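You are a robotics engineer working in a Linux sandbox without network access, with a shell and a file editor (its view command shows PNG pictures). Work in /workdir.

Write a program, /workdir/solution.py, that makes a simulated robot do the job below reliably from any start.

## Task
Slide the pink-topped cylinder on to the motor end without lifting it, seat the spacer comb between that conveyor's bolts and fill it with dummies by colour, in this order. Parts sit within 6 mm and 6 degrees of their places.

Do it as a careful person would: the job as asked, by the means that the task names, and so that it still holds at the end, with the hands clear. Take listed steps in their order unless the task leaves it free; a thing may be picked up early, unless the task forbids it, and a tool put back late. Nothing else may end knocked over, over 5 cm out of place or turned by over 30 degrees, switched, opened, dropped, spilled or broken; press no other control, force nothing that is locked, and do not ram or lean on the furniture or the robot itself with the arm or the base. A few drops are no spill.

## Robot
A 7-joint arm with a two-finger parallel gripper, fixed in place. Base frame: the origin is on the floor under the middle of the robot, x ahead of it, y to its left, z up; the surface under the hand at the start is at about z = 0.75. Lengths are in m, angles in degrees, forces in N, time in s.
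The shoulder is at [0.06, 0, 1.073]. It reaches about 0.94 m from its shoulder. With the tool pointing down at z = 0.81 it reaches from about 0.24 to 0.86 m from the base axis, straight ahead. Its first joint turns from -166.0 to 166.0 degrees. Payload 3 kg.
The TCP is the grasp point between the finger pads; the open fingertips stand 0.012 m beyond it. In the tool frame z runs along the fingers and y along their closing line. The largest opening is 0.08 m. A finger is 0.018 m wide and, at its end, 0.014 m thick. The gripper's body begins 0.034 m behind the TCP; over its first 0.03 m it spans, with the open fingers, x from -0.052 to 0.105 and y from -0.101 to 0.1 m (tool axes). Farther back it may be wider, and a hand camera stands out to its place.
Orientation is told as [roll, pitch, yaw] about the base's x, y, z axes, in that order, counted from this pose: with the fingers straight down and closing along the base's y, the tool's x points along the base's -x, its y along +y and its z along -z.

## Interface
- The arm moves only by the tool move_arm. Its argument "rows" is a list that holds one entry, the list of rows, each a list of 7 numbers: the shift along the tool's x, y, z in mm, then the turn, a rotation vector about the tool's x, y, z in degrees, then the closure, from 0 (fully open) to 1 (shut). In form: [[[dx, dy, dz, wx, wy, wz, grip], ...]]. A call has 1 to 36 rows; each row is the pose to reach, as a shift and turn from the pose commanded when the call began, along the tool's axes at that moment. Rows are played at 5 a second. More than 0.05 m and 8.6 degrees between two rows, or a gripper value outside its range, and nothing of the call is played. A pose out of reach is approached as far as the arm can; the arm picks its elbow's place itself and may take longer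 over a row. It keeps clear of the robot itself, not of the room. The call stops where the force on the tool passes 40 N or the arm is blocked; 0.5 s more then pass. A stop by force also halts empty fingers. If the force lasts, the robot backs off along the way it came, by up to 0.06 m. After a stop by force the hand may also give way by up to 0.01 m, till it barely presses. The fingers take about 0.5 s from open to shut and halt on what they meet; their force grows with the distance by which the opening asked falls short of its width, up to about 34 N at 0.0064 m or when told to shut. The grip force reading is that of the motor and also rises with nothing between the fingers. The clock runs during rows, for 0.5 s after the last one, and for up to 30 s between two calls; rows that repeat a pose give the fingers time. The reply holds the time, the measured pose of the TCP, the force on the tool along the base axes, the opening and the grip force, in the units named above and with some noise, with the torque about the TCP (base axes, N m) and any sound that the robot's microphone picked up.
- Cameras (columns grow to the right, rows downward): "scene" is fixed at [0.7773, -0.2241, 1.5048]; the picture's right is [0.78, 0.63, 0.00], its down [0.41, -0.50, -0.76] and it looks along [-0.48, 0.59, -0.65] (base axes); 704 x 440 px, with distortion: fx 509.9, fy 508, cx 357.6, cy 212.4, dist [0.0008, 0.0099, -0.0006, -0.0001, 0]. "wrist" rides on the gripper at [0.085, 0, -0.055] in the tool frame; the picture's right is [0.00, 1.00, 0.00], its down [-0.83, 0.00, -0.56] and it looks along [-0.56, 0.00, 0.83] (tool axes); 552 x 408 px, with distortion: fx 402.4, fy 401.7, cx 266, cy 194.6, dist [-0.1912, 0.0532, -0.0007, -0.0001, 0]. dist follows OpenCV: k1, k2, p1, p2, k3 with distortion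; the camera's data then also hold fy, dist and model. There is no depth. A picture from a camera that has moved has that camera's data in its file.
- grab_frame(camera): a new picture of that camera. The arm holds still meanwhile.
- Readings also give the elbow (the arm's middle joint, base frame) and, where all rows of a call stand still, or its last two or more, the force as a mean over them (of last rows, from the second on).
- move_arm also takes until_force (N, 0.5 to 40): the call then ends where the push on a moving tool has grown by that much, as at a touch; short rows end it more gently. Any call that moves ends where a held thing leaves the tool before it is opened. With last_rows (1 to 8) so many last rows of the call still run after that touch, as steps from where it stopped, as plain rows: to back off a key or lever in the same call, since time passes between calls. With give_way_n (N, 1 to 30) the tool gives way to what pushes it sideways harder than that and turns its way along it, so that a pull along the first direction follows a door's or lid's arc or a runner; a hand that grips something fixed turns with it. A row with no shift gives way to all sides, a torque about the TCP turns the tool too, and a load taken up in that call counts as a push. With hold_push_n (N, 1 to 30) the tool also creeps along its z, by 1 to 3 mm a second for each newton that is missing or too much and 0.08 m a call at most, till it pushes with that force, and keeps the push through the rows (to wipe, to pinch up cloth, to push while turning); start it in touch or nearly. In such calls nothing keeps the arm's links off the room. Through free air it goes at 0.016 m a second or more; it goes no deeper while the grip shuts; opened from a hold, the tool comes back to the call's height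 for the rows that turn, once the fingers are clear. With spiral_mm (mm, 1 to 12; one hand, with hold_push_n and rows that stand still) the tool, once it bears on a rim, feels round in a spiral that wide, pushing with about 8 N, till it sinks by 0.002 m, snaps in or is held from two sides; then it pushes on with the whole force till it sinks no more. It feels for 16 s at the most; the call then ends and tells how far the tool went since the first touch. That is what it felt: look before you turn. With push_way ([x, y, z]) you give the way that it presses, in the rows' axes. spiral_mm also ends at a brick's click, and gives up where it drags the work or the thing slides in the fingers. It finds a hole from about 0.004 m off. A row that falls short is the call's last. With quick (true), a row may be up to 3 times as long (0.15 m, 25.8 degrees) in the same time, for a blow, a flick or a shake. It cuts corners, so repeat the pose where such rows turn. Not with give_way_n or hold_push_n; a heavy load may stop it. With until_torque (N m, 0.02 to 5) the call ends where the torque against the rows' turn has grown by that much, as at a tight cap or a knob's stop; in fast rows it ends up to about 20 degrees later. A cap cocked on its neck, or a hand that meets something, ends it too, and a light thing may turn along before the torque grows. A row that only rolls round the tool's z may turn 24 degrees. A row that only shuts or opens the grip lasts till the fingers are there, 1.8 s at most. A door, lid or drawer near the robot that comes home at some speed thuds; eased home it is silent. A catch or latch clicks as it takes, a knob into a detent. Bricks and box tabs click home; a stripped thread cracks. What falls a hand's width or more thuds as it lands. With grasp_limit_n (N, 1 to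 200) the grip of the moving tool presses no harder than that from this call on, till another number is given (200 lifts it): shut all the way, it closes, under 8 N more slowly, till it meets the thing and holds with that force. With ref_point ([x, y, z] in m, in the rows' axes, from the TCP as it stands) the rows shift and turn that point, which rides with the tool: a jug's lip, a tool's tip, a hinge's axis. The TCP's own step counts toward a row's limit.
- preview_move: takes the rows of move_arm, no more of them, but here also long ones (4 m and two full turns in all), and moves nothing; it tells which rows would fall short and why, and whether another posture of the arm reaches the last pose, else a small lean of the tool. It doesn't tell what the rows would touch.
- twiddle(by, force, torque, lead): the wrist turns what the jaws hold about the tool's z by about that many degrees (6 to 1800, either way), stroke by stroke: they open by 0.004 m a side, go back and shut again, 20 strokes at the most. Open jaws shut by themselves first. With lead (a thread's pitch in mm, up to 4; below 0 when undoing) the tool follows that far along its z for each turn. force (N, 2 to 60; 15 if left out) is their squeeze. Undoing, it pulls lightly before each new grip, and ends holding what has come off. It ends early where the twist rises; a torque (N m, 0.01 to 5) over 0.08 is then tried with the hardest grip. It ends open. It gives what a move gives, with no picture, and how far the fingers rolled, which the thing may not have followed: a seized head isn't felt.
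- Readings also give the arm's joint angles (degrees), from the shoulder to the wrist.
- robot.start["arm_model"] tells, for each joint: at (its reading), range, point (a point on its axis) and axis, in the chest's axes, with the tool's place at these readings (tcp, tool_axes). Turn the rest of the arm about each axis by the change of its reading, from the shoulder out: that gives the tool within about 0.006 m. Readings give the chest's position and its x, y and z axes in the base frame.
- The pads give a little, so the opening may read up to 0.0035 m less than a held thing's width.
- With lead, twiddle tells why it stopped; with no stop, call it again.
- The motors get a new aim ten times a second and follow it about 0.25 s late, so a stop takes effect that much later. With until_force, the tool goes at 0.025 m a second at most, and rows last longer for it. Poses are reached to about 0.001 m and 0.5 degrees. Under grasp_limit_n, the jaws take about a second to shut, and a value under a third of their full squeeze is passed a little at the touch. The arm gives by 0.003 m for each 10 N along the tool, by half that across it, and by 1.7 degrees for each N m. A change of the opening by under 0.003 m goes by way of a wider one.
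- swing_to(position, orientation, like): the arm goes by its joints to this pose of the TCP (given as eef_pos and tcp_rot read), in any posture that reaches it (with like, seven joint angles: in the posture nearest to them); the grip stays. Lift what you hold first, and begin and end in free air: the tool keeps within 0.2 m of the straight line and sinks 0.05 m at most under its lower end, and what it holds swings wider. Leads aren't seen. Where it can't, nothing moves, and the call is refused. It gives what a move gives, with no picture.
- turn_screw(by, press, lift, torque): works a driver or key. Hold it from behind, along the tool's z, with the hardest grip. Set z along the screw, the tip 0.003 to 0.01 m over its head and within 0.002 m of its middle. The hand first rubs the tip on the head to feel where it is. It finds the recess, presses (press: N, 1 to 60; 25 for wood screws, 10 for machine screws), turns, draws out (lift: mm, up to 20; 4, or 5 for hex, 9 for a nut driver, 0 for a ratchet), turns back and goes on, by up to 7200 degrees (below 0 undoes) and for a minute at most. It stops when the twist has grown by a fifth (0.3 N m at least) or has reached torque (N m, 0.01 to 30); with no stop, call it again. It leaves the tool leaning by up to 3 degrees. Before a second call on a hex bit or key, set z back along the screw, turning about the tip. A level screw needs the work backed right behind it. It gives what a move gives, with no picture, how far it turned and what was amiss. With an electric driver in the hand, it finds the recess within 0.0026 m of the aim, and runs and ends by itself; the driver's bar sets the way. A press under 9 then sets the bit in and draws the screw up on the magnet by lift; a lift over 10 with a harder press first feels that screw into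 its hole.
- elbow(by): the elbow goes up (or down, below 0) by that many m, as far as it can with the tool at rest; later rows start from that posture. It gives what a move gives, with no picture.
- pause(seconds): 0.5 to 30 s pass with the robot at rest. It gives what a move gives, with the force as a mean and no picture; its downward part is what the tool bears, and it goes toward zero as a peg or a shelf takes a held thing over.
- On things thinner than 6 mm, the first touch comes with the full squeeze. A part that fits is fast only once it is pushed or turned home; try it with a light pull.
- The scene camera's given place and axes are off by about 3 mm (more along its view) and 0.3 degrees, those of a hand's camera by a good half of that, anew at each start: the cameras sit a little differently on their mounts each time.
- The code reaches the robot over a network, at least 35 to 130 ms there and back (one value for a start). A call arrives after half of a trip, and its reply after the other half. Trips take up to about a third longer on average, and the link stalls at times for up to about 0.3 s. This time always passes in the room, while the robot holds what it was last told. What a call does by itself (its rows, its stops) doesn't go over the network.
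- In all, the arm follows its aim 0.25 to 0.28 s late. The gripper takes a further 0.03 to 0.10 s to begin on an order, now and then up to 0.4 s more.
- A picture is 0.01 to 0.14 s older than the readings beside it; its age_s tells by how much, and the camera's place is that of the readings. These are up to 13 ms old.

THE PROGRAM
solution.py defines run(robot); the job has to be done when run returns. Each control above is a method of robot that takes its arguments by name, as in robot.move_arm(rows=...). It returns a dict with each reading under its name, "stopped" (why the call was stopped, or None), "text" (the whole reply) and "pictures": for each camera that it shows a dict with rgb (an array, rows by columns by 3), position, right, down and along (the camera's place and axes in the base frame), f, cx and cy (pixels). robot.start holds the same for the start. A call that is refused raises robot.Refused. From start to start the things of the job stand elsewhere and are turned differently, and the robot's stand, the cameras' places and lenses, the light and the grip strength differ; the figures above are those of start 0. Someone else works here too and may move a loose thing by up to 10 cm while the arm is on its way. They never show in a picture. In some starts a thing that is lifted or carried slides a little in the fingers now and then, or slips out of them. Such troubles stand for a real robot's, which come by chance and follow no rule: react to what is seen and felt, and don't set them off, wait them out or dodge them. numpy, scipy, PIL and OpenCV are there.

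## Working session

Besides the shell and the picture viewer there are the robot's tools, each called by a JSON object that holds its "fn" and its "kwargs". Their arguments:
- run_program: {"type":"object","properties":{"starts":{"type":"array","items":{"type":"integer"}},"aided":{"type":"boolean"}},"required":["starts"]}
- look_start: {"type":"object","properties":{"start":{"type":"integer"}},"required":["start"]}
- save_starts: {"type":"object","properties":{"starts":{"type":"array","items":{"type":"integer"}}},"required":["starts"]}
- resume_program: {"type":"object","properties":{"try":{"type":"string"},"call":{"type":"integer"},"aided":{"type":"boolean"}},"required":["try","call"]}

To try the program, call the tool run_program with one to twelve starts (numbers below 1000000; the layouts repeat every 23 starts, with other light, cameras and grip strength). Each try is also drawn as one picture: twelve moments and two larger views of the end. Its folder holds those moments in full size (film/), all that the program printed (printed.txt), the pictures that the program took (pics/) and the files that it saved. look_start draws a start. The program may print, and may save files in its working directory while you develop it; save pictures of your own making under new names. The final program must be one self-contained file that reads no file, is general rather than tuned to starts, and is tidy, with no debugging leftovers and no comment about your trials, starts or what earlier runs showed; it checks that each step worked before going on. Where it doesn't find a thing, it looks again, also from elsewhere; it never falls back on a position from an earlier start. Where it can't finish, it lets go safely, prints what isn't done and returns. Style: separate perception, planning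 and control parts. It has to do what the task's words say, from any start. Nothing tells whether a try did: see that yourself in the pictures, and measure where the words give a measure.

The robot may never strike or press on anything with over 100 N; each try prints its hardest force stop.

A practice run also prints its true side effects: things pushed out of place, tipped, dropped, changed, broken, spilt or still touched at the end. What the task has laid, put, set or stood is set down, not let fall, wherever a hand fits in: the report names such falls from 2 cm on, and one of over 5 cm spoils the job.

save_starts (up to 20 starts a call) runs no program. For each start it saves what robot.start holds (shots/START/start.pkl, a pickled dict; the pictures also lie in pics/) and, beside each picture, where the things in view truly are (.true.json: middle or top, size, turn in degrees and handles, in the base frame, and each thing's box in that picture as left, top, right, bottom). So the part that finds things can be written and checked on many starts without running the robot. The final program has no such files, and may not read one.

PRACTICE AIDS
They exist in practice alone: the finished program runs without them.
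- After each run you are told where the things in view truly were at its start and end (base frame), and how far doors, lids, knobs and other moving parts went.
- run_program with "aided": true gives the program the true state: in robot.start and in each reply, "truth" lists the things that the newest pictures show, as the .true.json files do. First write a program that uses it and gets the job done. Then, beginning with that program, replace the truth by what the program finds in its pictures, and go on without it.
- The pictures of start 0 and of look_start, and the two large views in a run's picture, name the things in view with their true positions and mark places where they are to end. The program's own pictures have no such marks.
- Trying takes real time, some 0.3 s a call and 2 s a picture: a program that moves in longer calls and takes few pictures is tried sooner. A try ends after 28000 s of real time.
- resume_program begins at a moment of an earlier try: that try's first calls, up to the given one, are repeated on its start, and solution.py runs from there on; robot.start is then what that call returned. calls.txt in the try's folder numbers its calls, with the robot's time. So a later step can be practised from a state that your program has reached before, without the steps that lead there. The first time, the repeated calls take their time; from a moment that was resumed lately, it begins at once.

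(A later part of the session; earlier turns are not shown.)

```bash
cd /workdir/dev && cat p0_head.py p1_perc.py
```

```text
"""Slide the pink-topped cylinder to the motor end, seat the spacer comb, fill it by colour.

Parts are found by their colours and measured by fitting their outlines to the hand
camera's pictures. Poses are 4 x 4 matrices in the base frame; lengths are in metres and
angles in degrees unless a name says otherwise.
"""
from collections import namedtuple
from contextlib import suppress
from copy import copy
from itertools import product

import cv2
import numpy as np
from scipy.spatial.transform import Rotation

MM = 0.001

# ======================================================================================
# The parts and the robot
# ======================================================================================

TABLE_Z = 0.75                  # nominal; the conveyor's measured height refines it

# Conveyor frame: midway between the inner bolts, level with the rails' tops, x toward the
# motor end, y away from the red plate.
RAIL_HEIGHT, BOARD_DEPTH, BELT_DEPTH = 95 * MM, 85 * MM, 16 * MM
MOTOR_END = np.array([206.7, 2.0]) * MM         # in front of the motor end's sensor
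LANE_Y = 1 * MM                                 # midway between the purple guides
FRONT_Y, FREE_Y = -150 * MM, -250 * MM          # just before the board; the table's middle

# Comb frame: middle of the top face, x along the row of holes.
COMB_HEIGHT, COMB_SEATED = 20 * MM, 6.4 * MM    # seated: its top face above the rails
FIN_HEIGHT, FIN_WIDTH, FIN_THICKNESS = 23 * MM, 38 * MM, 8 * MM
RING_INNER, RING_OUTER = 22.75 * MM, 29.8 * MM
HOLES = ((-105 * MM, "red"), (-37 * MM, "purple"), (37 * MM, "purple"), (105 * MM, "red"))
COLOURS = ("red", "purple")

# Dummy and cylinder frames: middle of the body, z along its axis. A lying dummy has y down.
RADIUS, HALF_HEIGHT, CHAMFER = 19.55 * MM, 35 * MM, 1.5 * MM
CYLINDER_RADIUS, WHITE_TOP, CAP_TOP = 20.1 * MM, 3 * MM, 39 * MM

# What is in the hand's way once the comb is seated: lowest and highest corners of boxes in
# the conveyor frame.
FIXTURES = np.array([[(-310, -400, -999), (999, 999, -95)],     # table
                     [(-330, -100, -999), (290, 999, -85)],     # board
                     [(-255, -41, -999), (255, 41, 6.4)],       # conveyor and comb
                     [(-330, 41, -999), (999, 999, 0)],         # wiring and rear conveyor
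                     [(-180, -52, -999), (-130, 52, 0)],        # bolts
                     [(130, -52, -999), (180, 52, 0)],
                     [(-4, -19, -999), (4, 19, 30)],            # the comb's fin
                     [(182, -22, -999), (232, 70, 60)],         # cylinder and sensor
                     [(405, -135, -999), (999, 999, -25)]]) * MM    # control box

TOOL_DOWN = np.diag([-1.0, 1.0, -1.0, 1.0])
SHOULDER = np.array([0.06, 0.0, 1.073])
WRIST_LENGTH = 0.207                            # from the TCP back to the wrist
NEAR_REACH, EASY_REACH = 0.34, 0.78             # from the shoulder to the wrist
FULL_OPENING = 80 * MM


# ======================================================================================
# Geometry
# ======================================================================================

def pose_at(position, yaw=0.0, pitch=0.0, roll=0.0):
    pose = np.eye(4)
    pose[:3, :3] = Rotation.from_euler("xyz", [roll, pitch, yaw], degrees=True).as_matrix()
    pose[:3, 3] = position
    return pose


def turned(yaw=0.0, pitch=0.0, roll=0.0):
    return pose_at([0, 0, 0], yaw, pitch, roll)


def tool_at(position, yaw, pitch=0.0, roll=0.0):
    return pose_at(position, yaw, pitch, roll) @ TOOL_DOWN


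def nudge(step):
    """The pose made of a shift (step[:3]) and a rotation vector in radians (step[3:])."""
    pose = pose_at(step[:3])
    pose[:3, :3] = Rotation.from_rotvec(step[3:]).as_matrix()
    return pose


def step_between(start, end):
    """The step in start's axes for which start @ nudge(step) is end."""
    change = np.linalg.inv(start) @ end
    return np.r_[change[:3, 3], Rotation.from_matrix(change[:3, :3]).as_rotvec()]


def raised(pose, height):
    return pose_at([0, 0, height]) @ pose


def at_height(pose, z):
    return raised(pose, z - pose[2, 3])


def to_base(pose, points):
    return np.asarray(points, float) @ pose[:3, :3].T + pose[:3, 3]


def to_local(pose, points):
    return (np.asarray(points, float) - pose[:3, 3]) @ pose[:3, :3]


def unit(vectors):
    return vectors / (np.linalg.norm(vectors, axis=-1, keepdims=True) + 1e-12)


def bearing(vector):
    return np.degrees(np.arctan2(vector[1], vector[0]))


def wrapped(angle, middle=0.0, period=360.0):
    return (angle - middle + period / 2) % period - period / 2 + middle


def tilt(pose):
    return np.degrees(np.arccos(min(1.0, abs(pose[2, 2]))))


def stands(pose):
    return tilt(pose) < 45


def levelled(pose, limit=90.0):
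    """The pose without its tilt, if that is under the limit."""
    return pose_at(pose[:3, 3], bearing(pose[:2, 0])) if tilt(pose) < limit else pose


def gap(pose, other):
    """Level distance between two poses."""
    return np.linalg.norm(pose[:2, 3] - other[:2, 3])


def spokes(count):
    angles = np.arange(count) * 2 * np.pi / count
    return np.c_[np.cos(angles), np.sin(angles), np.zeros(count)]


def lattice(xs, ys, zs):
    return np.stack(np.meshgrid(xs, ys, zs, indexing="ij"), -1).reshape(-1, 3).astype(float)


def dummy_corners(pose, margin=2 * MM):
    """Points just outside both rims of a dummy."""
    return to_base(pose, np.vstack([spokes(12) * (RADIUS + margin) + [0, 0, end]
                                    for end in (-HALF_HEIGHT - margin, HALF_HEIGHT + margin)]))


def finger_corners(tool, opening):
    """For each finger, points just outside it."""
    finger = np.vstack([lattice(np.linspace(-half, half, 5), np.linspace(-1, back, 4), [z])
                        for half, back, z in ((10, 16, 13), (11, 22, -12), (12, 30, -34))]) * MM
    return [to_base(tool, (finger + [0, opening / 2, 0]) * [1, side, 1]) for side in (-1, 1)]


def by_the_row(conveyor, pose):
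    """Whether a pose is over the board or the conveyor rather than the open table."""
    return to_local(conveyor, pose[:3, 3])[1] > FRONT_Y + 40 * MM


def off_fixtures(conveyor, points):
    """The least distance from the points to the fixtures; negative if one is inside."""
    local = to_local(conveyor, points)[:, None]
    return np.maximum(FIXTURES[:, 0] - local, local - FIXTURES[:, 1]).max(-1).min()


def off_dummies(poses, points):
    """The least distance from the points to these dummies; negative if one is inside."""
    return min((np.maximum(np.hypot(x, y) - RADIUS, np.abs(z) - HALF_HEIGHT).min()
                for x, y, z in (to_local(pose, points).T for pose in poses)), default=np.inf)


# ======================================================================================
# Perception: pictures
# ======================================================================================

# Two sets of weights on red, green and blue: the lesser sum makes the colour stand out.
CONTRAST = {"red": (1, -1, 0) * 2, "purple": (2.4, -2.4, 0, 0, -1.2, 1.2),
            "green": (0, 1, -1) * 2, "white": (0.2, 0.2, 0.2) * 2}


def ramp(values, low, high):
    return np.clip((values - low) / (high - low), 0.0, 1.0)


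def colour_maps(rgb):
    """For each colour name, how well each pixel matches it, from 0 to 1."""
    red, green, blue = np.moveaxis(rgb, -1, 0)
    peak = rgb.max(-1)
    warm, cool = (red - green) / (peak + 10), (blue - green) / (peak + 10)
    light = peak / np.percentile(peak, 85)
    grey = 1 - ramp(np.hypot(warm, cool), 0.2, 0.3)
    return {"red": ramp(warm - np.abs(cool), 0.12, 0.3),
            "pink": ramp(warm - np.abs(cool), 0.06, 0.15) * (1 - ramp(warm, 0.5, 0.6)),
            "purple": ramp(cool, 0.15, 0.3) * ramp(warm, -0.03, 0.04) * (cool > warm),
            "green": ramp(-cool, 0.1, 0.2) * (warm < 0.02),
            "white": ramp(light, 0.45, 0.6) * grey,
            "black": 1 - ramp(light, 0.3, 0.5)}


class View:
    """A picture with its camera. `mount` corrects the camera's reported pose."""

    def __init__(self, picture, mount=np.eye(4)):
        self.rgb = cv2.GaussianBlur(np.asarray(picture["rgb"], np.float32), (0, 0), 0.7)
        self.colours = colour_maps(self.rgb)
        self.matrix = np.array([[picture["f"], 0, picture["cx"]],
                                [0, picture.get("fy", picture["f"]), picture["cy"]], [0, 0, 1]])
        self.distortion = np.array(picture.get("dist", np.zeros(5)), float)
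        axes = np.array([picture["right"], picture["down"], picture["along"]], float).T
        self.reported = pose_at(picture["position"])
        self.reported[:3, :3] = Rotation.from_matrix(axes).as_matrix()
        self.mount = mount
        self.clear = np.zeros(self.rgb.shape[:2], np.float32)
        self.clear[3:-3, 3:-3] = 1

    @property
    def camera(self):
        return self.reported @ self.mount

    def project(self, points):
        local = to_local(self.camera, points)
        depth = np.maximum(local[..., 2], 1e-3)
        x, y = local[..., 0] / depth, local[..., 1] / depth
        k1, k2, p1, p2, k3 = self.distortion
        r2 = np.minimum(x * x + y * y, 1.5)
        scale = 1 + r2 * (k1 + r2 * (k2 + r2 * k3))
        bent = np.stack([x * scale + 2 * p1 * x * y + p2 * (r2 + 2 * x * x),
                         y * scale + p1 * (r2 + 2 * y * y) + 2 * p2 * x * y], -1)
        return np.clip(bent * np.diag(self.matrix)[:2] + self.matrix[:2, 2], -9999, 9999)

    def on_level(self, pixel, z):
        """Where a pixel's ray meets the level z."""
        flat = cv2.undistortPoints(np.array([[pixel]], float), self.matrix, self.distortion)
        ray, eye = self.camera[:3, :3] @ np.r_[flat.ravel(), 1], self.camera[:3, 3]
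        return eye + ray * (z - eye[2]) / min(ray[2], -1e-3)

    @staticmethod
    def sample(image, pixels):
        where = np.ascontiguousarray(pixels, np.float32).reshape(len(pixels), -1, 2)
        values = cv2.remap(image, where, None, cv2.INTER_LINEAR)
        return values.reshape(pixels.shape[:-1] + image.shape[2:])

    def match(self, colour, points):
        """How well the picture shows the colour at each point; 0 where it is not in view."""
        return self.sample(self.colours[colour] * self.clear, self.project(points))

    def shows(self, points):
        return self.sample(self.clear, self.project(points)) > 0.99

    def without(self, bodies):
        """The same view, less what these convex bodies cover. Each is given by its corners."""
        view = copy(self)
        view.clear = self.clear.copy()
        for corners in bodies:
            hull = cv2.convexHull(np.round(self.project(corners)).astype(np.int32))
            cv2.fillConvexPoly(view.clear, hull, 0)
        return view


# ======================================================================================
# Perception: outlines
#
# An outline function takes the camera's place in the part's frame. It returns one row
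# for each point of an edge: the point, the edge's direction, the direction into the
# coloured side, and that colour's contrast weights.
# ======================================================================================

def edge_rows(points, along, inward, colour):
    return np.hstack([np.broadcast_to(column, (len(points), np.shape(column)[-1]))
                      for column in (points, along, inward, CONTRAST[colour])])


def line_edge(start, end, inward, colour):
    start, end = np.array(start, float), np.array(end, float)
    points = np.linspace(start, end, max(2, int(np.linalg.norm(end - start) / (2 * MM))))
    return edge_rows(points, unit(end - start), inward, colour)


def arc_edge(middle, radius, outward, inward, colour):
    return edge_rows(middle + outward * radius, np.cross([0, 0, 1], outward), inward, colour)


# Edges of the conveyor's end plates, in mm: colour, y of both faces, (x, z) of both ends,
# and the (x, z) direction into the colour.
PLATE_TOPS = (
    ("green", (-35.3, -30.2), (141, 0.7), (242, 0.7), (0, -1)),
    ("green", (30.2, 35.3), (141, 0.7), (242, 0.7), (0, -1)),
    ("red", (-35.3, -30.2), (-138, 0.7), (-238, 0.7), (0, -1)),
    ("green", (30.2, 35.3), (-138, 0.7), (-238, 0.7), (0, -1)))
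PLATE_FRONTS = (
    ("green", (-36.3, -36.3), (182.5, -27), (182.5, -3), (1, 0)),
    ("green", (-36.3, -36.3), (168.7, -78), (168.7, -62), (1, 0)),
    ("green", (-36.3, -36.3), (130, -29), (180, -29), (0, -1)),
    ("green", (-35.3, -30.2), (127, -58), (127, -36), (1, 0)),
    ("green", (-35.3, -30.2), (252.7, -75), (252.7, -35), (-1, 0)),
    ("red", (-36.3, -36.3), (-183.6, -27), (-183.6, -3), (-1, 0)),
    ("red", (-36.3, -36.3), (-166.4, -78), (-166.4, -62), (-1, 0)),
    ("red", (-36.3, -36.3), (-127, -29), (-181, -29), (0, -1)),
    ("red", (-35.3, -30.2), (-124.8, -58), (-124.8, -36), (-1, 0)),
    ("red", (-35.3, -30.2), (-249.1, -75), (-249.1, -58), (1, 0)))


def conveyor_outline(eye):
    eye = eye / MM
    rows = []
    for colour, faces, start, end, inward in PLATE_TOPS + (PLATE_FRONTS if eye[1] < -90 else ()):
        near, far = sorted(faces, key=lambda y: abs(y - eye[1]))
        y = near if np.dot(eye[::2] - start, inward) > 0 else far
        rows.append(line_edge(np.insert(np.array(start, float), 1, y) * MM,
                              np.insert(np.array(end, float), 1, y) * MM,
                              [inward[0], np.sign(np.mean(faces) - y), inward[1]], colour))
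    return np.vstack(rows)


def comb_outline(eye):
    out = spokes(60)
    rows = np.vstack([arc_edge([x, 0, 0], radius, out, out * side, colour) for x, colour in HOLES
                      for radius, side in ((RING_INNER, 1), (RING_OUTER, -1))])
    sight = rows[:, None, :3] + unit(eye - rows[:, :3])[:, None] * np.arange(0, 60, 4)[:, None] * MM
    fin = np.array([FIN_THICKNESS / 2, FIN_WIDTH / 2, FIN_HEIGHT]) + 0.7 * MM
    return rows[~(np.abs(sight) < fin).all(-1).any(-1)]


def flank_edges(eye, radius, low, high, colour):
    """The two straight edges that a cylinder about z shows."""
    spread = np.degrees(np.arccos(min(1.0, radius / max(np.hypot(*eye[:2]), 1e-6))))
    sides = [turned(bearing(eye) + turn)[:3, 0] for turn in (-spread, spread)]
    return [line_edge(out * radius + [0, 0, low], out * radius + [0, 0, high], -out, colour)
            for out in sides if spread > 0]


def dummy_outline(colour, sunk=0.0):
    """The outline function of a dummy whose lower end is hidden to the depth `sunk`."""
    def outline(eye):
        wall = HALF_HEIGHT - CHAMFER
        rows = flank_edges(eye, RADIUS, sunk - wall, wall, colour)
        wall_seen = spokes(64) @ eye > RADIUS
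        for end in (1,) if sunk else (-1, 1):
            out = spokes(64)[wall_seen != (end * eye[2] > HALF_HEIGHT)]
            chamfer_seen = out @ eye - RADIUS + end * eye[2] - wall > 0
            cut = CHAMFER * (chamfer_seen == (out @ eye > RADIUS))[:, None]
            rows.append(arc_edge((wall + cut) * [0, 0, end], RADIUS - cut, out,
                                 -out - [0, 0, end], colour))
        return np.vstack(rows)
    return outline


def cylinder_outline(eye):
    """The white lower half of the pink-topped cylinder."""
    out = spokes(64)[spokes(64) @ eye > CYLINDER_RADIUS]
    return np.vstack(flank_edges(eye, CYLINDER_RADIUS, 8 * MM - HALF_HEIGHT, 0, "white")
                     + [arc_edge([0, 0, WHITE_TOP], CYLINDER_RADIUS, out, [0, 0, -1], "white")])


# ======================================================================================
# Perception: fitting outlines to pictures
# ======================================================================================

# leeway: how far the pose may be off along (mm) and about (degrees) its own three axes.
Guess = namedtuple("Guess", "outline pose leeway views")
# seen: the number of outline points in view; support: the share of them that lie on an edge.
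Fit = namedtuple("Fit", "pose seen support")

LEEWAY_UNITS = np.r_[[MM] * 3, [np.radians(1)] * 3]
STANDING = (20, 20, 0.02, 0.01, 0.01, 0.01)
LYING = (20, 2, 20, 5, 15, 0.01)
LEANING = (20, 20, 10, 10, 10, 10)
FIXED = (1e-4,) * 6
MOUNT_LEEWAY = (2, 2, 2, 0.3, 0.3, 0.3)


def edge_offsets(view, outline, pose, reach):
    """Look for an edge within `reach` pixels across each outline point that is in view.

    Returns the points in the base frame, each edge's offset in pixels (NaN if there is
    none), and the pixels by which each point moves toward its edge per metre of shift.
    """
    rows = outline(to_local(pose, view.camera[:3, 3]))
    if len(rows):
        rows = rows[view.shows(to_base(pose, rows[:, :3]))]
    if not len(rows):
        return np.zeros((0, 3)), np.zeros(0), np.zeros((0, 3))
    points = to_base(pose, rows[:, :3])
    pixels = view.project(points)
    slopes = (view.project(points[:, None] + np.eye(3) * 1e-4) - pixels[:, None]) / 1e-4
    along, inward = (np.einsum("nk,nkp->np", rows[:, k:k + 3] @ pose[:3, :3].T, slopes)
                     for k in (3, 6))
    along = unit(along)
    normal = along[:, ::-1] * [1, -1]
    normal *= np.where((normal * inward).sum(1) < 0, -1, 1)[:, None]

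    steps = np.arange(-reach - 1.5, reach + 1.6, 0.5)
    probes = pixels[:, None] + steps[:, None] * normal[:, None]
    rgb = sum(view.sample(view.rgb, probes + side * along[:, None]) for side in (-1, 0, 1)) / 3
    level = np.einsum("nsc,nkc->nsk", rgb, rows[:, 9:].reshape(-1, 2, 3)).min(-1)
    clear = view.sample(view.clear, probes) > 0.5
    rise = (level[:, 4:] - level[:, :-4]) * (clear[:, 4:] & clear[:, :-4])
    steps = steps[3:-3]
    before, middle, after = rise[:, :-2], rise[:, 1:-1], rise[:, 2:]
    peaks = middle * ((middle >= before) & (middle > after) & (middle > 5))
    best = np.arange(len(rows)), np.argmax(peaks * np.exp(-0.5 * (steps / reach) ** 2), 1)
    bend = np.maximum(2 * middle[best] - before[best] - after[best], 1e-6)
    offsets = steps[best[1]] + 0.25 * (after[best] - before[best]) / bend
    offsets[peaks[best] <= 0] = np.nan
    return points, offsets, np.einsum("nkp,np->nk", slopes, normal)


def pose_slopes(pose, points, slopes):
    """Turn slopes per shift of the points into slopes per step of a pose that carries them."""
    local = slopes @ pose[:3, :3]
    return np.c_[local, np.cross(to_local(pose, points), local)]


def fit_together(guesses, reach, mount_leeway=FIXED):
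    """Fit several parts at once; with mount_leeway, also the mount that their views share."""
    views = {view for guess in guesses for view in guess.views}
    starts = [guess.pose for guess in guesses] + [guesses[0].views[0].mount]
    leeways = [guess.leeway for guess in guesses] + [mount_leeway]
    stiffness = (np.array(leeways) * LEEWAY_UNITS).ravel() ** -2.0
    poses = list(starts)
    for span in np.maximum(2, np.round(reach * np.array([1, 1, 0.6, 0.3, 0, 0]))):
        slopes, offsets = [], []
        for k, guess in enumerate(guesses):
            for view in guess.views:
                points, offset, slope = edge_offsets(view, guess.outline, poses[k], span)
                block = np.zeros((len(points), len(stiffness)))
                block[:, 6 * k:6 * k + 6] = pose_slopes(poses[k], points, slope)
                block[:, -6:] = -pose_slopes(view.camera, points, slope)
                slopes.append(block[np.isfinite(offset)])
                offsets.append(offset[np.isfinite(offset)])
        slopes, offsets = np.vstack(slopes), np.concatenate(offsets)
        drift = np.concatenate([step_between(*pair) for pair in zip(starts, poses)])
        step = np.zeros(len(stiffness))
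        for scale in span * np.array([1, 0.5, 0.3, 0.2, 0.2]):
            weighted = slopes.T / (1 + ((offsets - slopes @ step) / scale) ** 2) ** 2
            step = np.linalg.solve(weighted @ slopes + np.diag(stiffness),
                                   weighted @ offsets - stiffness * drift)
        poses = [pose @ nudge(part) for pose, part in zip(poses, step.reshape(-1, 6))]
        if mount_leeway != FIXED:
            for view in views:
                view.mount = poses[-1]
    return [judge(guess.outline, pose, guess.views) for guess, pose in zip(guesses, poses)]


def judge(outline, pose, views):
    hits = np.concatenate([np.abs(offsets) < 0.8 + 0.3 * MM * np.linalg.norm(slopes, axis=1)
                           for view in views
                           for _, offsets, slopes in [edge_offsets(view, outline, pose, 3)]])
    return Fit(pose, len(hits), hits.sum() / max(len(hits), 1))


def fit(outline, pose, leeway, views, reach=8):
    return fit_together([Guess(outline, pose, leeway, views)], reach)[0]


def best_pose(fits, seen, support):
    """The pose of the best fit that is in view and supported well enough, or None."""
    good = [f for f in fits if f.seen >= seen and f.support >= support]
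    return max(good, key=lambda f: f.seen * f.support ** 2).pose if good else None


def refit(outline, pose, leeway, view):
    """The pose of a part that should be at this pose or close by, or None."""
    fits = [fit(outline, pose, leeway, [view], 12)]
    if fits[0].support < 0.8:
        fits += [fit(outline, pose_at(shift) @ pose, leeway, [view], 12)
                 for shift in (*spokes(6) * 6 * MM, *spokes(12) * 13 * MM)]
    note('confirm', fits[0].seen, fits[0].support, max(f.support for f in fits), S(pose, max(fits, key=lambda f: f.support).pose))  #DEV
    return best_pose(fits, 12, 0.65)


def fit_held(outline, pose, play, view):
    """The pose of a held part that may have slid down or turned in the fingers, or None."""
    fits = [fit(outline, pose, (2, 2, 0.3, 0.01, 0.01, play[5]), [view])]
    note('hold', 0, fits[0].seen, fits[0].support, S(pose, fits[0].pose))  #DEV
    if fits[0].support < 0.7 or abs(step_between(pose, fits[0].pose)[1]) > 1.5 * MM:
        fits += [fit(outline, raised(pose, -drop * MM), play, [view], 24) for drop in (0, 12, 24)]
        note('SLID', *[round(float(f.support), 2) for f in fits], S(pose, max(fits, key=lambda f: f.support).pose))  #DEV
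    best = max(fits, key=lambda f: f.support)
    return best.pose if best.support >= 0.5 else None


# ======================================================================================
# Perception: finding the parts
# ======================================================================================

# whole: it is in full view. One that is not may seem to lie although it stands.
Dummy = namedtuple("Dummy", "colour pose whole")


def patches(view, colour, z):
    """Middles of the largest patches of a colour, taken to lie at the level z."""
    mask = (view.colours[colour] * view.clear > 0.5).astype(np.uint8)
    _, _, stats, middles = cv2.connectedComponentsWithStats(cv2.erode(mask, np.ones((3, 3))))
    areas = stats[1:, cv2.CC_STAT_AREA]
    return [view.on_level(middles[k + 1], z) for k in np.argsort(-areas)[:10] if areas[k] > 60]


def find_conveyors(views):
    """Poses of conveyors that show a green motor plate and a red idler plate, best first."""
    greens, reds = ([p for view in views for p in patches(view, colour, TABLE_Z + 0.065)]
                    for colour in ("green", "red"))
    fits = []
    for green in greens:
        for red in reds:
            if abs(np.linalg.norm(green - red) - 0.4) < 0.035:
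                pose = pose_at((green + red) / 2, bearing(green - red)) @ pose_at([0, 0.035, 0.03])
                fits.append(fit(conveyor_outline, pose, (30, 30, 5, 0.01, 0.01, 10), views, 14))
    fits.sort(key=lambda f: -f.support)
    return [f.pose for f in fits if f.seen >= 200 and f.support >= 0.5]


def level_grid(middle, span, z, pitch):
    ticks = np.arange(-span, span, pitch)
    return lattice(middle[0] + ticks, middle[1] + ticks, [z]).reshape(len(ticks), len(ticks), 3)


def find_rings(view, colour, z):
    pitch = 3 * MM
    grid = level_grid([0.3, 0.0], 0.85, z, pitch)
    radii = np.hypot(*np.mgrid[-12:13, -12:13]) * pitch
    ring = (radii > RING_INNER) & (radii < RING_OUTER)
    hole = radii < RING_INNER - 5 * MM
    score = cv2.filter2D(view.match(colour, grid), -1, ring / ring.sum() - hole / hole.sum())
    tops = (score > 0.25) & (score >= cv2.dilate(score, np.ones((13, 13))))
    return grid[tops][np.argsort(-score[tops])[:5]]


def find_comb(view, z):
    """Pose of the empty comb, flat or leaning, with its top face near the level z, or None."""
    reds, purples = find_rings(view, "red", z), find_rings(view, "purple", z)
    pitch = HOLES[1][0] - HOLES[0][0]
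    guesses = [pose_at(purple + (other - purple) * share, bearing(other - purple))
               for k, purple in enumerate(purples)
               for others, share in ((reds, -0.5), (purples[:k], 0.5)) for other in others
               if abs(np.linalg.norm(other - purple) - pitch) < 8 * MM]
    flat = [fit(comb_outline, pose, (20, 20, 3, 1, 1, 10), [view], 12).pose for pose in guesses]
    return best_pose([fit(comb_outline, pose, LEANING, [view]) for pose in flat], 200, 0.55)


def dummy_guesses(view, colour, floor, lying):
    """Poses in which a dummy that stands, or lies, on the level `floor` would fit the view."""
    grid = level_grid(view.camera[:2, 3], 0.7, floor + (RADIUS if lying else HALF_HEIGHT), 4 * MM)
    middles = grid[cv2.erode(view.match(colour, grid), np.ones((5, 5))) > 0.4][:20000]
    if not len(middles):
        return []
    body = np.vstack([dummy_corners(np.eye(4), -2 * MM), dummy_corners(np.eye(4), -10 * MM)[::3]])

    def filling(points):
        shown = view.shows(points).sum(-1)
        return view.match(colour, points).sum(-1) / np.maximum(shown, 0.75 * len(body))

    turns = [turned(yaw, roll=-90) for yaw in range(0, 180, 15)] if lying else [np.eye(4)]
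    scores = np.array([filling(middles[:, None] + to_base(turn, body)) for turn in turns])
    found = []
    for _ in range(14):
        turn, k = np.unravel_index(scores.argmax(), scores.shape)
        if scores[turn, k] < 0.7:
            break
        result = fit(dummy_outline(colour), pose_at(middles[k]) @ turns[turn],
                     LYING if lying else STANDING, [view])
        good = result.seen >= 60 and min(result.support, filling(to_base(result.pose, body))) >= 0.6
        if good:
            found.append(result.pose)
        reach = 30 * MM if good and result.support > 0.9 else 12 * MM
        scores[:, np.linalg.norm(middles - middles[k], axis=1) < reach] = 0
    return found


def measure_dummy(colour, pose, views):
    pose = fit(dummy_outline(colour), pose, STANDING if stands(pose) else LYING, views, 5).pose
    return Dummy(colour, pose, any(view.shows(dummy_corners(pose)).mean() > 0.85 for view in views))


def find_dummies(views, conveyor):
    """The dummies that stand or lie on the table, the board or the seated comb."""
    floors = conveyor[2, 3] + np.array([-RAIL_HEIGHT, -BOARD_DEPTH, COMB_SEATED])
    guesses = [measure_dummy(colour, pose, views)
               for view, colour, floor, lying in product(views, COLOURS, floors, (False, True))
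               for pose in dummy_guesses(view, colour, floor, lying)
               if abs(off_fixtures(conveyor, spokes(4) * 5 * MM + [*pose[:2, 3], floor])) < 2 * MM]
    found = []
    while True:
        # Each dummy found explains its part of the pictures, and so rules out rival guesses.
        fits = [judge(dummy_outline(colour), pose, views) for colour, pose, _ in guesses]
        best = best_pose(fits, 70, 0.65)
        if best is None:
            return found
        found += [guess for guess in guesses if guess.pose is best]
        guesses = [guess for guess in guesses if gap(guess.pose, best) > 1.8 * RADIUS]
        views = [view.without([dummy_corners(best)]) for view in views]


def find_cylinder(view, conveyor):
    """Pose of the pink-topped cylinder on the conveyor's belt, or None."""
    middles = to_base(conveyor, lattice(np.arange(-250, 250, 2) * MM, np.arange(-8, 9, 2) * MM,
                                        [HALF_HEIGHT - BELT_DEPTH]))
    toward = unit((view.camera[:3, 3] - middles) * [1, 1, 0])
    wall = np.stack([toward @ turned(turn)[:3, :3] for turn in range(-60, 61, 20)], 1)
    marks = (("pink", spokes(8) * 6 * MM + [0, 0, CAP_TOP]),
             ("black", spokes(12) * 17 * MM + [0, 0, CAP_TOP - 1 * MM]),
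             ("black", wall * RADIUS + [0, 0, 8 * MM]),
             ("white", wall * RADIUS - [0, 0, 5 * MM]))
    scores = np.prod([view.match(colour, middles[:, None] + points).mean(1)
                      for colour, points in marks], 0)
    if scores.max() < 0.15:
        return None
    pose = pose_at(middles[scores.argmax()], bearing(conveyor[:2, 0]))
    return best_pose([fit(cylinder_outline, pose, (5, 5, 0.1, 0.01, 0.01, 0.01), [view])], 25, 0.5)
```

```bash
cd /workdir/dev && cat p2_plan.py p3_ctrl.py
```

```text
# ======================================================================================
# Planning: the arm
# ======================================================================================

ROW_TIME = 0.2
TRAVEL_Z = TABLE_Z + 0.225      # of the TCP: even a held dummy passes over all other parts
WRIST_MIDDLE = 45               # the middle of the tool's yaws, from the arm's own bearing


def tool_angles(tool):
    """Yaw, pitch and roll, the yaw being counted so that it lies within the wrist's range."""
    roll, pitch, yaw = Rotation.from_matrix((tool @ TOOL_DOWN)[:3, :3]).as_euler("xyz", True)
    return wrapped(yaw, bearing(tool[:2, 3]) + WRIST_MIDDLE), pitch, roll


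def eased_path(start, end, speed):
    """Tool poses, one for each row, that keep the wrist off the end of its range."""
    first, last = (np.r_[tool[:3, 3], tool_angles(tool)] for tool in (start, end))
    change = last - first
    count = int(np.ceil(1.5 * max(np.linalg.norm(change[:3]) / (speed * ROW_TIME),
                                  np.abs(change[3:]).sum() / 8, 0.1)))
    shares = np.arange(1, count + 1) / count
    rows = first + (shares ** 2 * (3 - 2 * shares))[:, None] * change
    return [tool_at(row[:3], *row[3:]) for row in rows]


def stretch(tool):
    """Distance from the shoulder to the wrist at this tool pose."""
    return np.linalg.norm(to_base(tool, [0, 0, -WRIST_LENGTH]) - SHOULDER)


def swivel(tool, elbow):
    """The angle by which the elbow has swung aside from its highest place."""
    axis = unit(to_base(tool, [0, 0, -WRIST_LENGTH]) - SHOULDER)
    side = unit(np.cross([0, 0, 1], axis))
    return abs(bearing(np.array([np.cross(axis, side), side]) @ (elbow - SHOULDER)))


def viewpoint(camera, point, yaw, distance, pitch=0.0):
    """A tool pose within reach from which the hand camera looks at the point."""
    tool = tool_at([0, 0, 0], yaw, pitch)
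    tool[:3, 3] = point - to_base(tool @ camera, [0, 0, distance])
    tool[2, 3] = max(tool[2, 3], TRAVEL_Z)
    while stretch(tool) < NEAR_REACH or np.linalg.norm(tool[:2, 3]) < NEAR_REACH:
        tool[:2, 3] *= 1.01
    while stretch(tool) > EASY_REACH:
        tool[:2, 3] *= 0.99
    return tool


# ======================================================================================
# Planning: grips
# ======================================================================================

# The fingers close along a part's x. width: between the pads; grip: the TCP's height in the
# part's frame; leeway: where it rests; play: its leeway in the fingers; entry: how deep its
# place is.
Part = namedtuple("Part", "name outline width grip leeway play entry")
# others: the poses of the dummies round the part.
Grip = namedtuple("Grip", "part pose tool others")

CYLINDER = Part("cylinder", cylinder_outline, 2 * RADIUS, 14 * MM,
                STANDING, (1, 3, 1, 3, 1, 0.01), 0)
COMB = Part("comb", comb_outline, FIN_THICKNESS, 15 * MM,
            LEANING, (1, 5, 5, 8, 2, 2), 15 * MM)
DUMMIES = {colour: Part(f"{colour} dummy", dummy_outline(colour), 2 * RADIUS, 16 * MM,
                        STANDING, (1, 5, 8, 8, 1, 0.01), BELT_DEPTH + COMB_SEATED)
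           for colour in COLOURS}

SPARE_OPENING = 30 * MM
SHALLOW_GRIP = 28 * MM          # of a standing dummy, where the hand cannot get down further
INSERT_TURN = 60                # of the closing line from the belt: fingers beside the row
# In the tool frame: the underside of the hand, and the camera's view of a gripped dummy.
UNDERSIDE = np.vstack([lattice([-22, 0, 22], np.linspace(-101, 101, 11), [-34]),
                       lattice(np.linspace(-52, 105, 8), [-22, 0, 22], [-44])]) * MM
SIGHT = np.vstack([lattice([40], [-16, 16], [10]), lattice([60], [-10, 10], [-5])]) * MM


def plain_grip(part, pose, destination, conveyor):
    """The grip from above, leaning about the closing line if the room or the reach asks it."""
    def cost(hold):
        room = min(off_fixtures(conveyor, to_base(pose @ hold, UNDERSIDE)), 3 * MM)
        reach = max(stretch(at_height(place @ hold, TRAVEL_Z)) for place in (pose, destination))
        return max(reach, EASY_REACH) - 10 * room

    holds = [tool_at([0, 0, part.grip], 90, pitch) for pitch in sorted(range(-20, 21, 2), key=abs)]
    return Grip(part, pose, pose @ min(holds, key=cost), [])


def dummy_grips(dummy, others):
    """The ways to grip a dummy: from all sides if it stands, else across it or by its ends."""
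    part, middle = DUMMIES[dummy.colour], dummy.pose[:3, 3]
    if stands(dummy.pose):
        return [Grip(part, pose_at(middle, yaw),
                     tool_at(middle + [0, 0, height], yaw + 90, pitch), others)
                for yaw, pitch, height
                in product(range(0, 360, 10), (-10, 0, 10), (part.grip, SHALLOW_GRIP))]
    across = part._replace(leeway=LYING)
    by_ends = across._replace(width=2 * HALF_HEIGHT)
    axis = bearing(dummy.pose[:2, 2])
    return [Grip(way, dummy.pose, tool_at(middle + [0, 0, height], yaw + flip, pitch), others)
            for way, height, yaw in ((across, 5 * MM, axis), (by_ends, 9 * MM, axis + 90))
            for flip, pitch in product((0, 180), range(-40, 41, 10))]


def clearance(grip, conveyor):
    """How far the open hand keeps from the fixtures and the other dummies."""
    opening = min(grip.part.width + SPARE_OPENING, FULL_OPENING)
    points = np.vstack([to_base(grip.tool, UNDERSIDE), *finger_corners(grip.tool, opening)])
    return min(off_fixtures(conveyor, points), off_dummies(grip.others, points))


def merit(grip, conveyor):
    """Higher for room, a deep hold, a free view, an easy posture and little to turn."""
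    room = min(clearance(grip, conveyor), 15 * MM) - (grip.tool - grip.pose)[2, 3]
    sight = min(off_dummies(grip.others, to_base(grip.tool, SIGHT)), 5 * MM)
    strain = max(0.0, stretch(at_height(grip.tool, TRAVEL_Z)) - EASY_REACH,
                 NEAR_REACH - stretch(grip.tool))
    yaw = tool_angles(grip.tool)[0]
    twist = max(0.0, abs(yaw - bearing(grip.tool[:2, 3]) - WRIST_MIDDLE) - 125)
    detour = abs(yaw - bearing(conveyor[:2, 0]) - INSERT_TURN - 90)
    return (room + sight / 2 - strain / 2) / MM - twist - 0.15 * tilt(grip.tool) - 0.02 * detour


def best_grip(dummies, colours, placed, failed, conveyor):
    """The colour and the grip of the dummy to take next, or None.

    Grips like the failed ones come last. A dummy by the row is in the way and goes first;
    then the standing ones, as standing one up takes room; and near ones before far ones,
    so that none is carried over another.
    """
    def rank(choice):
        grip = choice[1]
        failures = sum(np.abs(step_between(other.tool, grip.tool) / LEEWAY_UNITS).max() < 15
                       for other in failed)
        return (-failures, by_the_row(conveyor, grip.pose), stands(grip.pose),
                merit(grip, conveyor) - 50 * gap(grip.pose, conveyor))

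    choices = [(dummy.colour, grip) for dummy in dummies if dummy.whole and dummy.colour in colours
               for grip in dummy_grips(dummy, placed + [d.pose for d in dummies if d is not dummy])
               if clearance(grip, conveyor) > 0]
    return max(choices, key=rank, default=None)


# ======================================================================================
# Planning: the parts' ways
# ======================================================================================

HEADROOM = 18 * MM              # of a carried part over the rim of its place
RETRY_SHIFTS = np.array([(0, 0), (0, 0), (0.5, 0.6), (-0.5, -0.6), (-1, 1.2), (1, -1.2)]) * MM


def slide_places(conveyor, cylinder):
    """Poses of the cylinder on its way: into the middle of the lane, then along it."""
    x, _, z = to_local(conveyor, cylinder[:3, 3])
    first = x + np.clip(MOTOR_END[0] - x, -25 * MM, 25 * MM)
    legs = int(np.ceil(abs(MOTOR_END[0] - first) / 0.14))
    stops = [[along, LANE_Y, z] for along in np.linspace(first, MOTOR_END[0], legs, False)]
    return [conveyor @ pose_at(stop) for stop in stops + [[*MOTOR_END, z]]]


def comb_route(comb, seat):
    """Poses of the comb up to above its seat. A fall across the conveyor's edge would turn it
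    over, so it crosses that edge squarely."""
    x, y, _ = to_local(seat, comb[:3, 3])
    z = max(seat[2, 3] + COMB.entry, comb[2, 3]) + HEADROOM
    stops = ([x, y, 0], [np.clip(x, -0.15, 0), 0, 0], [0, 0, 0])
    return [at_height(pose, z) for pose in (levelled(comb), *(seat @ pose_at(s) for s in stops))]


def dummy_place(comb, x):
    """The pose of a dummy that stands on the belt in the seated comb's hole at x."""
    return comb @ pose_at([x, 0, HALF_HEIGHT - BELT_DEPTH - COMB_SEATED], INSERT_TURN)


def dummy_route(grip, end, conveyor):
    """Poses of a gripped dummy up to above `end`.

    It keeps low over the table where the way is free, so that a fall would be a short one,
    and it enters and leaves the row squarely.
    """
    low = conveyor[2, 3] - BOARD_DEPTH + HEADROOM + HALF_HEIGHT
    high = conveyor[2, 3] + COMB_SEATED + HEADROOM + HALF_HEIGHT
    hold = np.linalg.inv(grip.pose) @ grip.tool

    def way_out(pose, z):
        if not by_the_row(conveyor, pose):
            return [at_height(pose, z)]
        clear = high if pose[2, 3] > conveyor[2, 3] else low
        front = pose_at((FRONT_Y - to_local(conveyor, pose[:3, 3])[1]) * conveyor[:3, 1]) @ pose
        way = [at_height(pose, clear), at_height(front, clear), at_height(front, z)]
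        return way[:2] if z == clear else way

    def room(tool):
        return min(clearance(grip._replace(tool=tool), conveyor),
                   off_dummies(grip.others, dummy_corners(tool @ np.linalg.inv(hold), 8 * MM)))

    first, last = (way_out(pose, low)[-1] @ hold for pose in (grip.pose, end))
    level = low if min(map(room, eased_path(first, last, 0.05))) > 3 * MM else high
    return way_out(grip.pose, level) + way_out(end, level)[::-1]


def standing_up(grip, conveyor):
    """Where to lay a lying dummy, the slanting grip to take there, and where it then stands."""
    part = grip.part._replace(width=2 * RADIUS)
    slanting = tool_at([0, 0, part.grip], 90, -45)
    hold = np.linalg.inv(grip.pose) @ grip.tool

    def stages(x, flip):
        upright = conveyor @ pose_at([x, FREE_Y, HALF_HEIGHT - RAIL_HEIGHT], 90)
        lying = raised(upright, RADIUS - HALF_HEIGHT) @ turned(roll=-90)
        laid = lying @ turned(pitch=flip) @ turned(90 - bearing(hold[:2, 2]))
        return [grip._replace(pose=laid, tool=laid @ hold),
                *(Grip(part, pose, pose @ slanting, grip.others) for pose in (lying, upright))]

    plans = [stages(x, flip) for x, flip in product((0.05, -0.05, 0.15, -0.15, 0.25), (0, 180))]
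    laid, again, upright = max(plans, key=lambda plan: round(sum(merit(g, conveyor) for g in plan)))
    return laid.pose, again, upright.pose


# ======================================================================================
# Control: the arm
# ======================================================================================

class Trouble(Exception):
    """A step did not go as planned."""


class Arm:
    """Moves to poses in the base frame. `aim` follows the pose that was commanded last."""

    def __init__(self, robot):
        self.robot = robot
        self.readings = robot.start
        self.closure = float(np.clip(1 - self.opening / FULL_OPENING, 0, 1))
        self.aim = self.pose
        self.mount = np.eye(4)
        self.camera = np.linalg.inv(self.pose) @ self.look().reported

    @property
    def pose(self):
        roll, pitch, yaw = self.readings["tcp_rot"]
        return tool_at(self.readings["eef_pos"], yaw, pitch, roll)

    @property
    def opening(self):
        return self.readings["grip_width"]

    @property
    def twist(self):
        """How far the upper arm is turned about its own axis."""
        return abs(self.readings["joint angles"][2])

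    def look(self):
        view = View(self.robot.grab_frame(camera="wrist")["pictures"]["wrist"], self.mount)
        return view.without(finger_corners(self.pose, self.opening))

    def scene(self):
        return View(self.robot.grab_frame(camera="scene")["pictures"]["scene"])

    def play(self, poses, **options):
        """Run through the poses in one call. Returns why it stopped early, or None."""
        steps = [step_between(self.aim, pose) / LEEWAY_UNITS for pose in poses]
        rows = [[*map(float, step), self.closure] for step in steps]
        self.readings = self.robot.move_arm(rows=[rows], **options)
        # Small errors are mostly the arm's scatter; large ones mean that the aim fell short.
        error = step_between(poses[-1], self.pose)
        large = np.abs(error / LEEWAY_UNITS) > [2, 2, 2, 1, 1, 1]
        self.aim = poses[-1] @ nudge(error * np.where(large, 1.0, 0.25))
        return self.readings["stopped"]

    def move(self, target, speed, **options):
        """Go straight to the target, easing in and out. Returns why it stopped, or None."""
        poses = eased_path(self.aim, target, speed) + [target]
        for first in range(0, len(poses), 36):
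            stopped = self.play(poses[first:first + 36], **options)
            if stopped:
                return stopped
        return None

    def go(self, target, speed=0.2, **options):
        """A move that nothing should stop."""
        stopped = self.move(target, speed, **options)
        if stopped:
            raise Trouble(stopped)

    def rise(self):
        if self.aim[2, 3] < TRAVEL_Z - 5 * MM:
            self.go(at_height(self.aim, TRAVEL_Z), 0.12)

    def lift_elbow(self):
        """Turns of the tool swing the elbow aside, and in the end a joint into its stop."""
        gain = np.inf
        while gain > 2 * MM and (self.twist > 40 or swivel(self.pose, self.readings["elbow"]) > 15):
            height = self.readings["elbow"][2]
            self.readings = self.robot.elbow(by=0.2)
            gain = self.readings["elbow"][2] - height

    def unwind(self):
        """If the empty hand is high enough to swing, undo a half turn of the upper arm."""
        if self.twist > 90 and self.pose[2, 3] > TRAVEL_Z + 0.08:
            _, lean, _, *others = self.readings["joint angles"]
            like = [float(angle) for angle in (bearing(self.pose[:2, 3]), -lean, 0, *others)]
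            with suppress(self.robot.Refused):
                self.readings = self.robot.swing_to(position=self.readings["eef_pos"],
                                                    orientation=self.readings["tcp_rot"], like=like)
            self.aim = self.pose

    def travel(self, target):
        """Go up, across above all parts, and down to the target."""
        self.rise()
        self.lift_elbow()
        self.go(at_height(target, max(TRAVEL_Z, target[2, 3])))
        self.lift_elbow()
        if target[2, 3] < TRAVEL_Z:
            self.go(target)

    def settle(self, target, tolerance):
        """Move through free air, then work the level error down toward the tolerance."""
        for _ in range(6):
            self.go(target, 0.06)
            if gap(self.pose, target) < tolerance:
                return
        if gap(self.pose, target) > 3 * MM:
            raise Trouble("the arm does not reach the pose")

    def open_to(self, opening):
        self.closure = float(np.clip(1 - opening / FULL_OPENING, 0, 1))
        self.play([self.aim] * 3)
```

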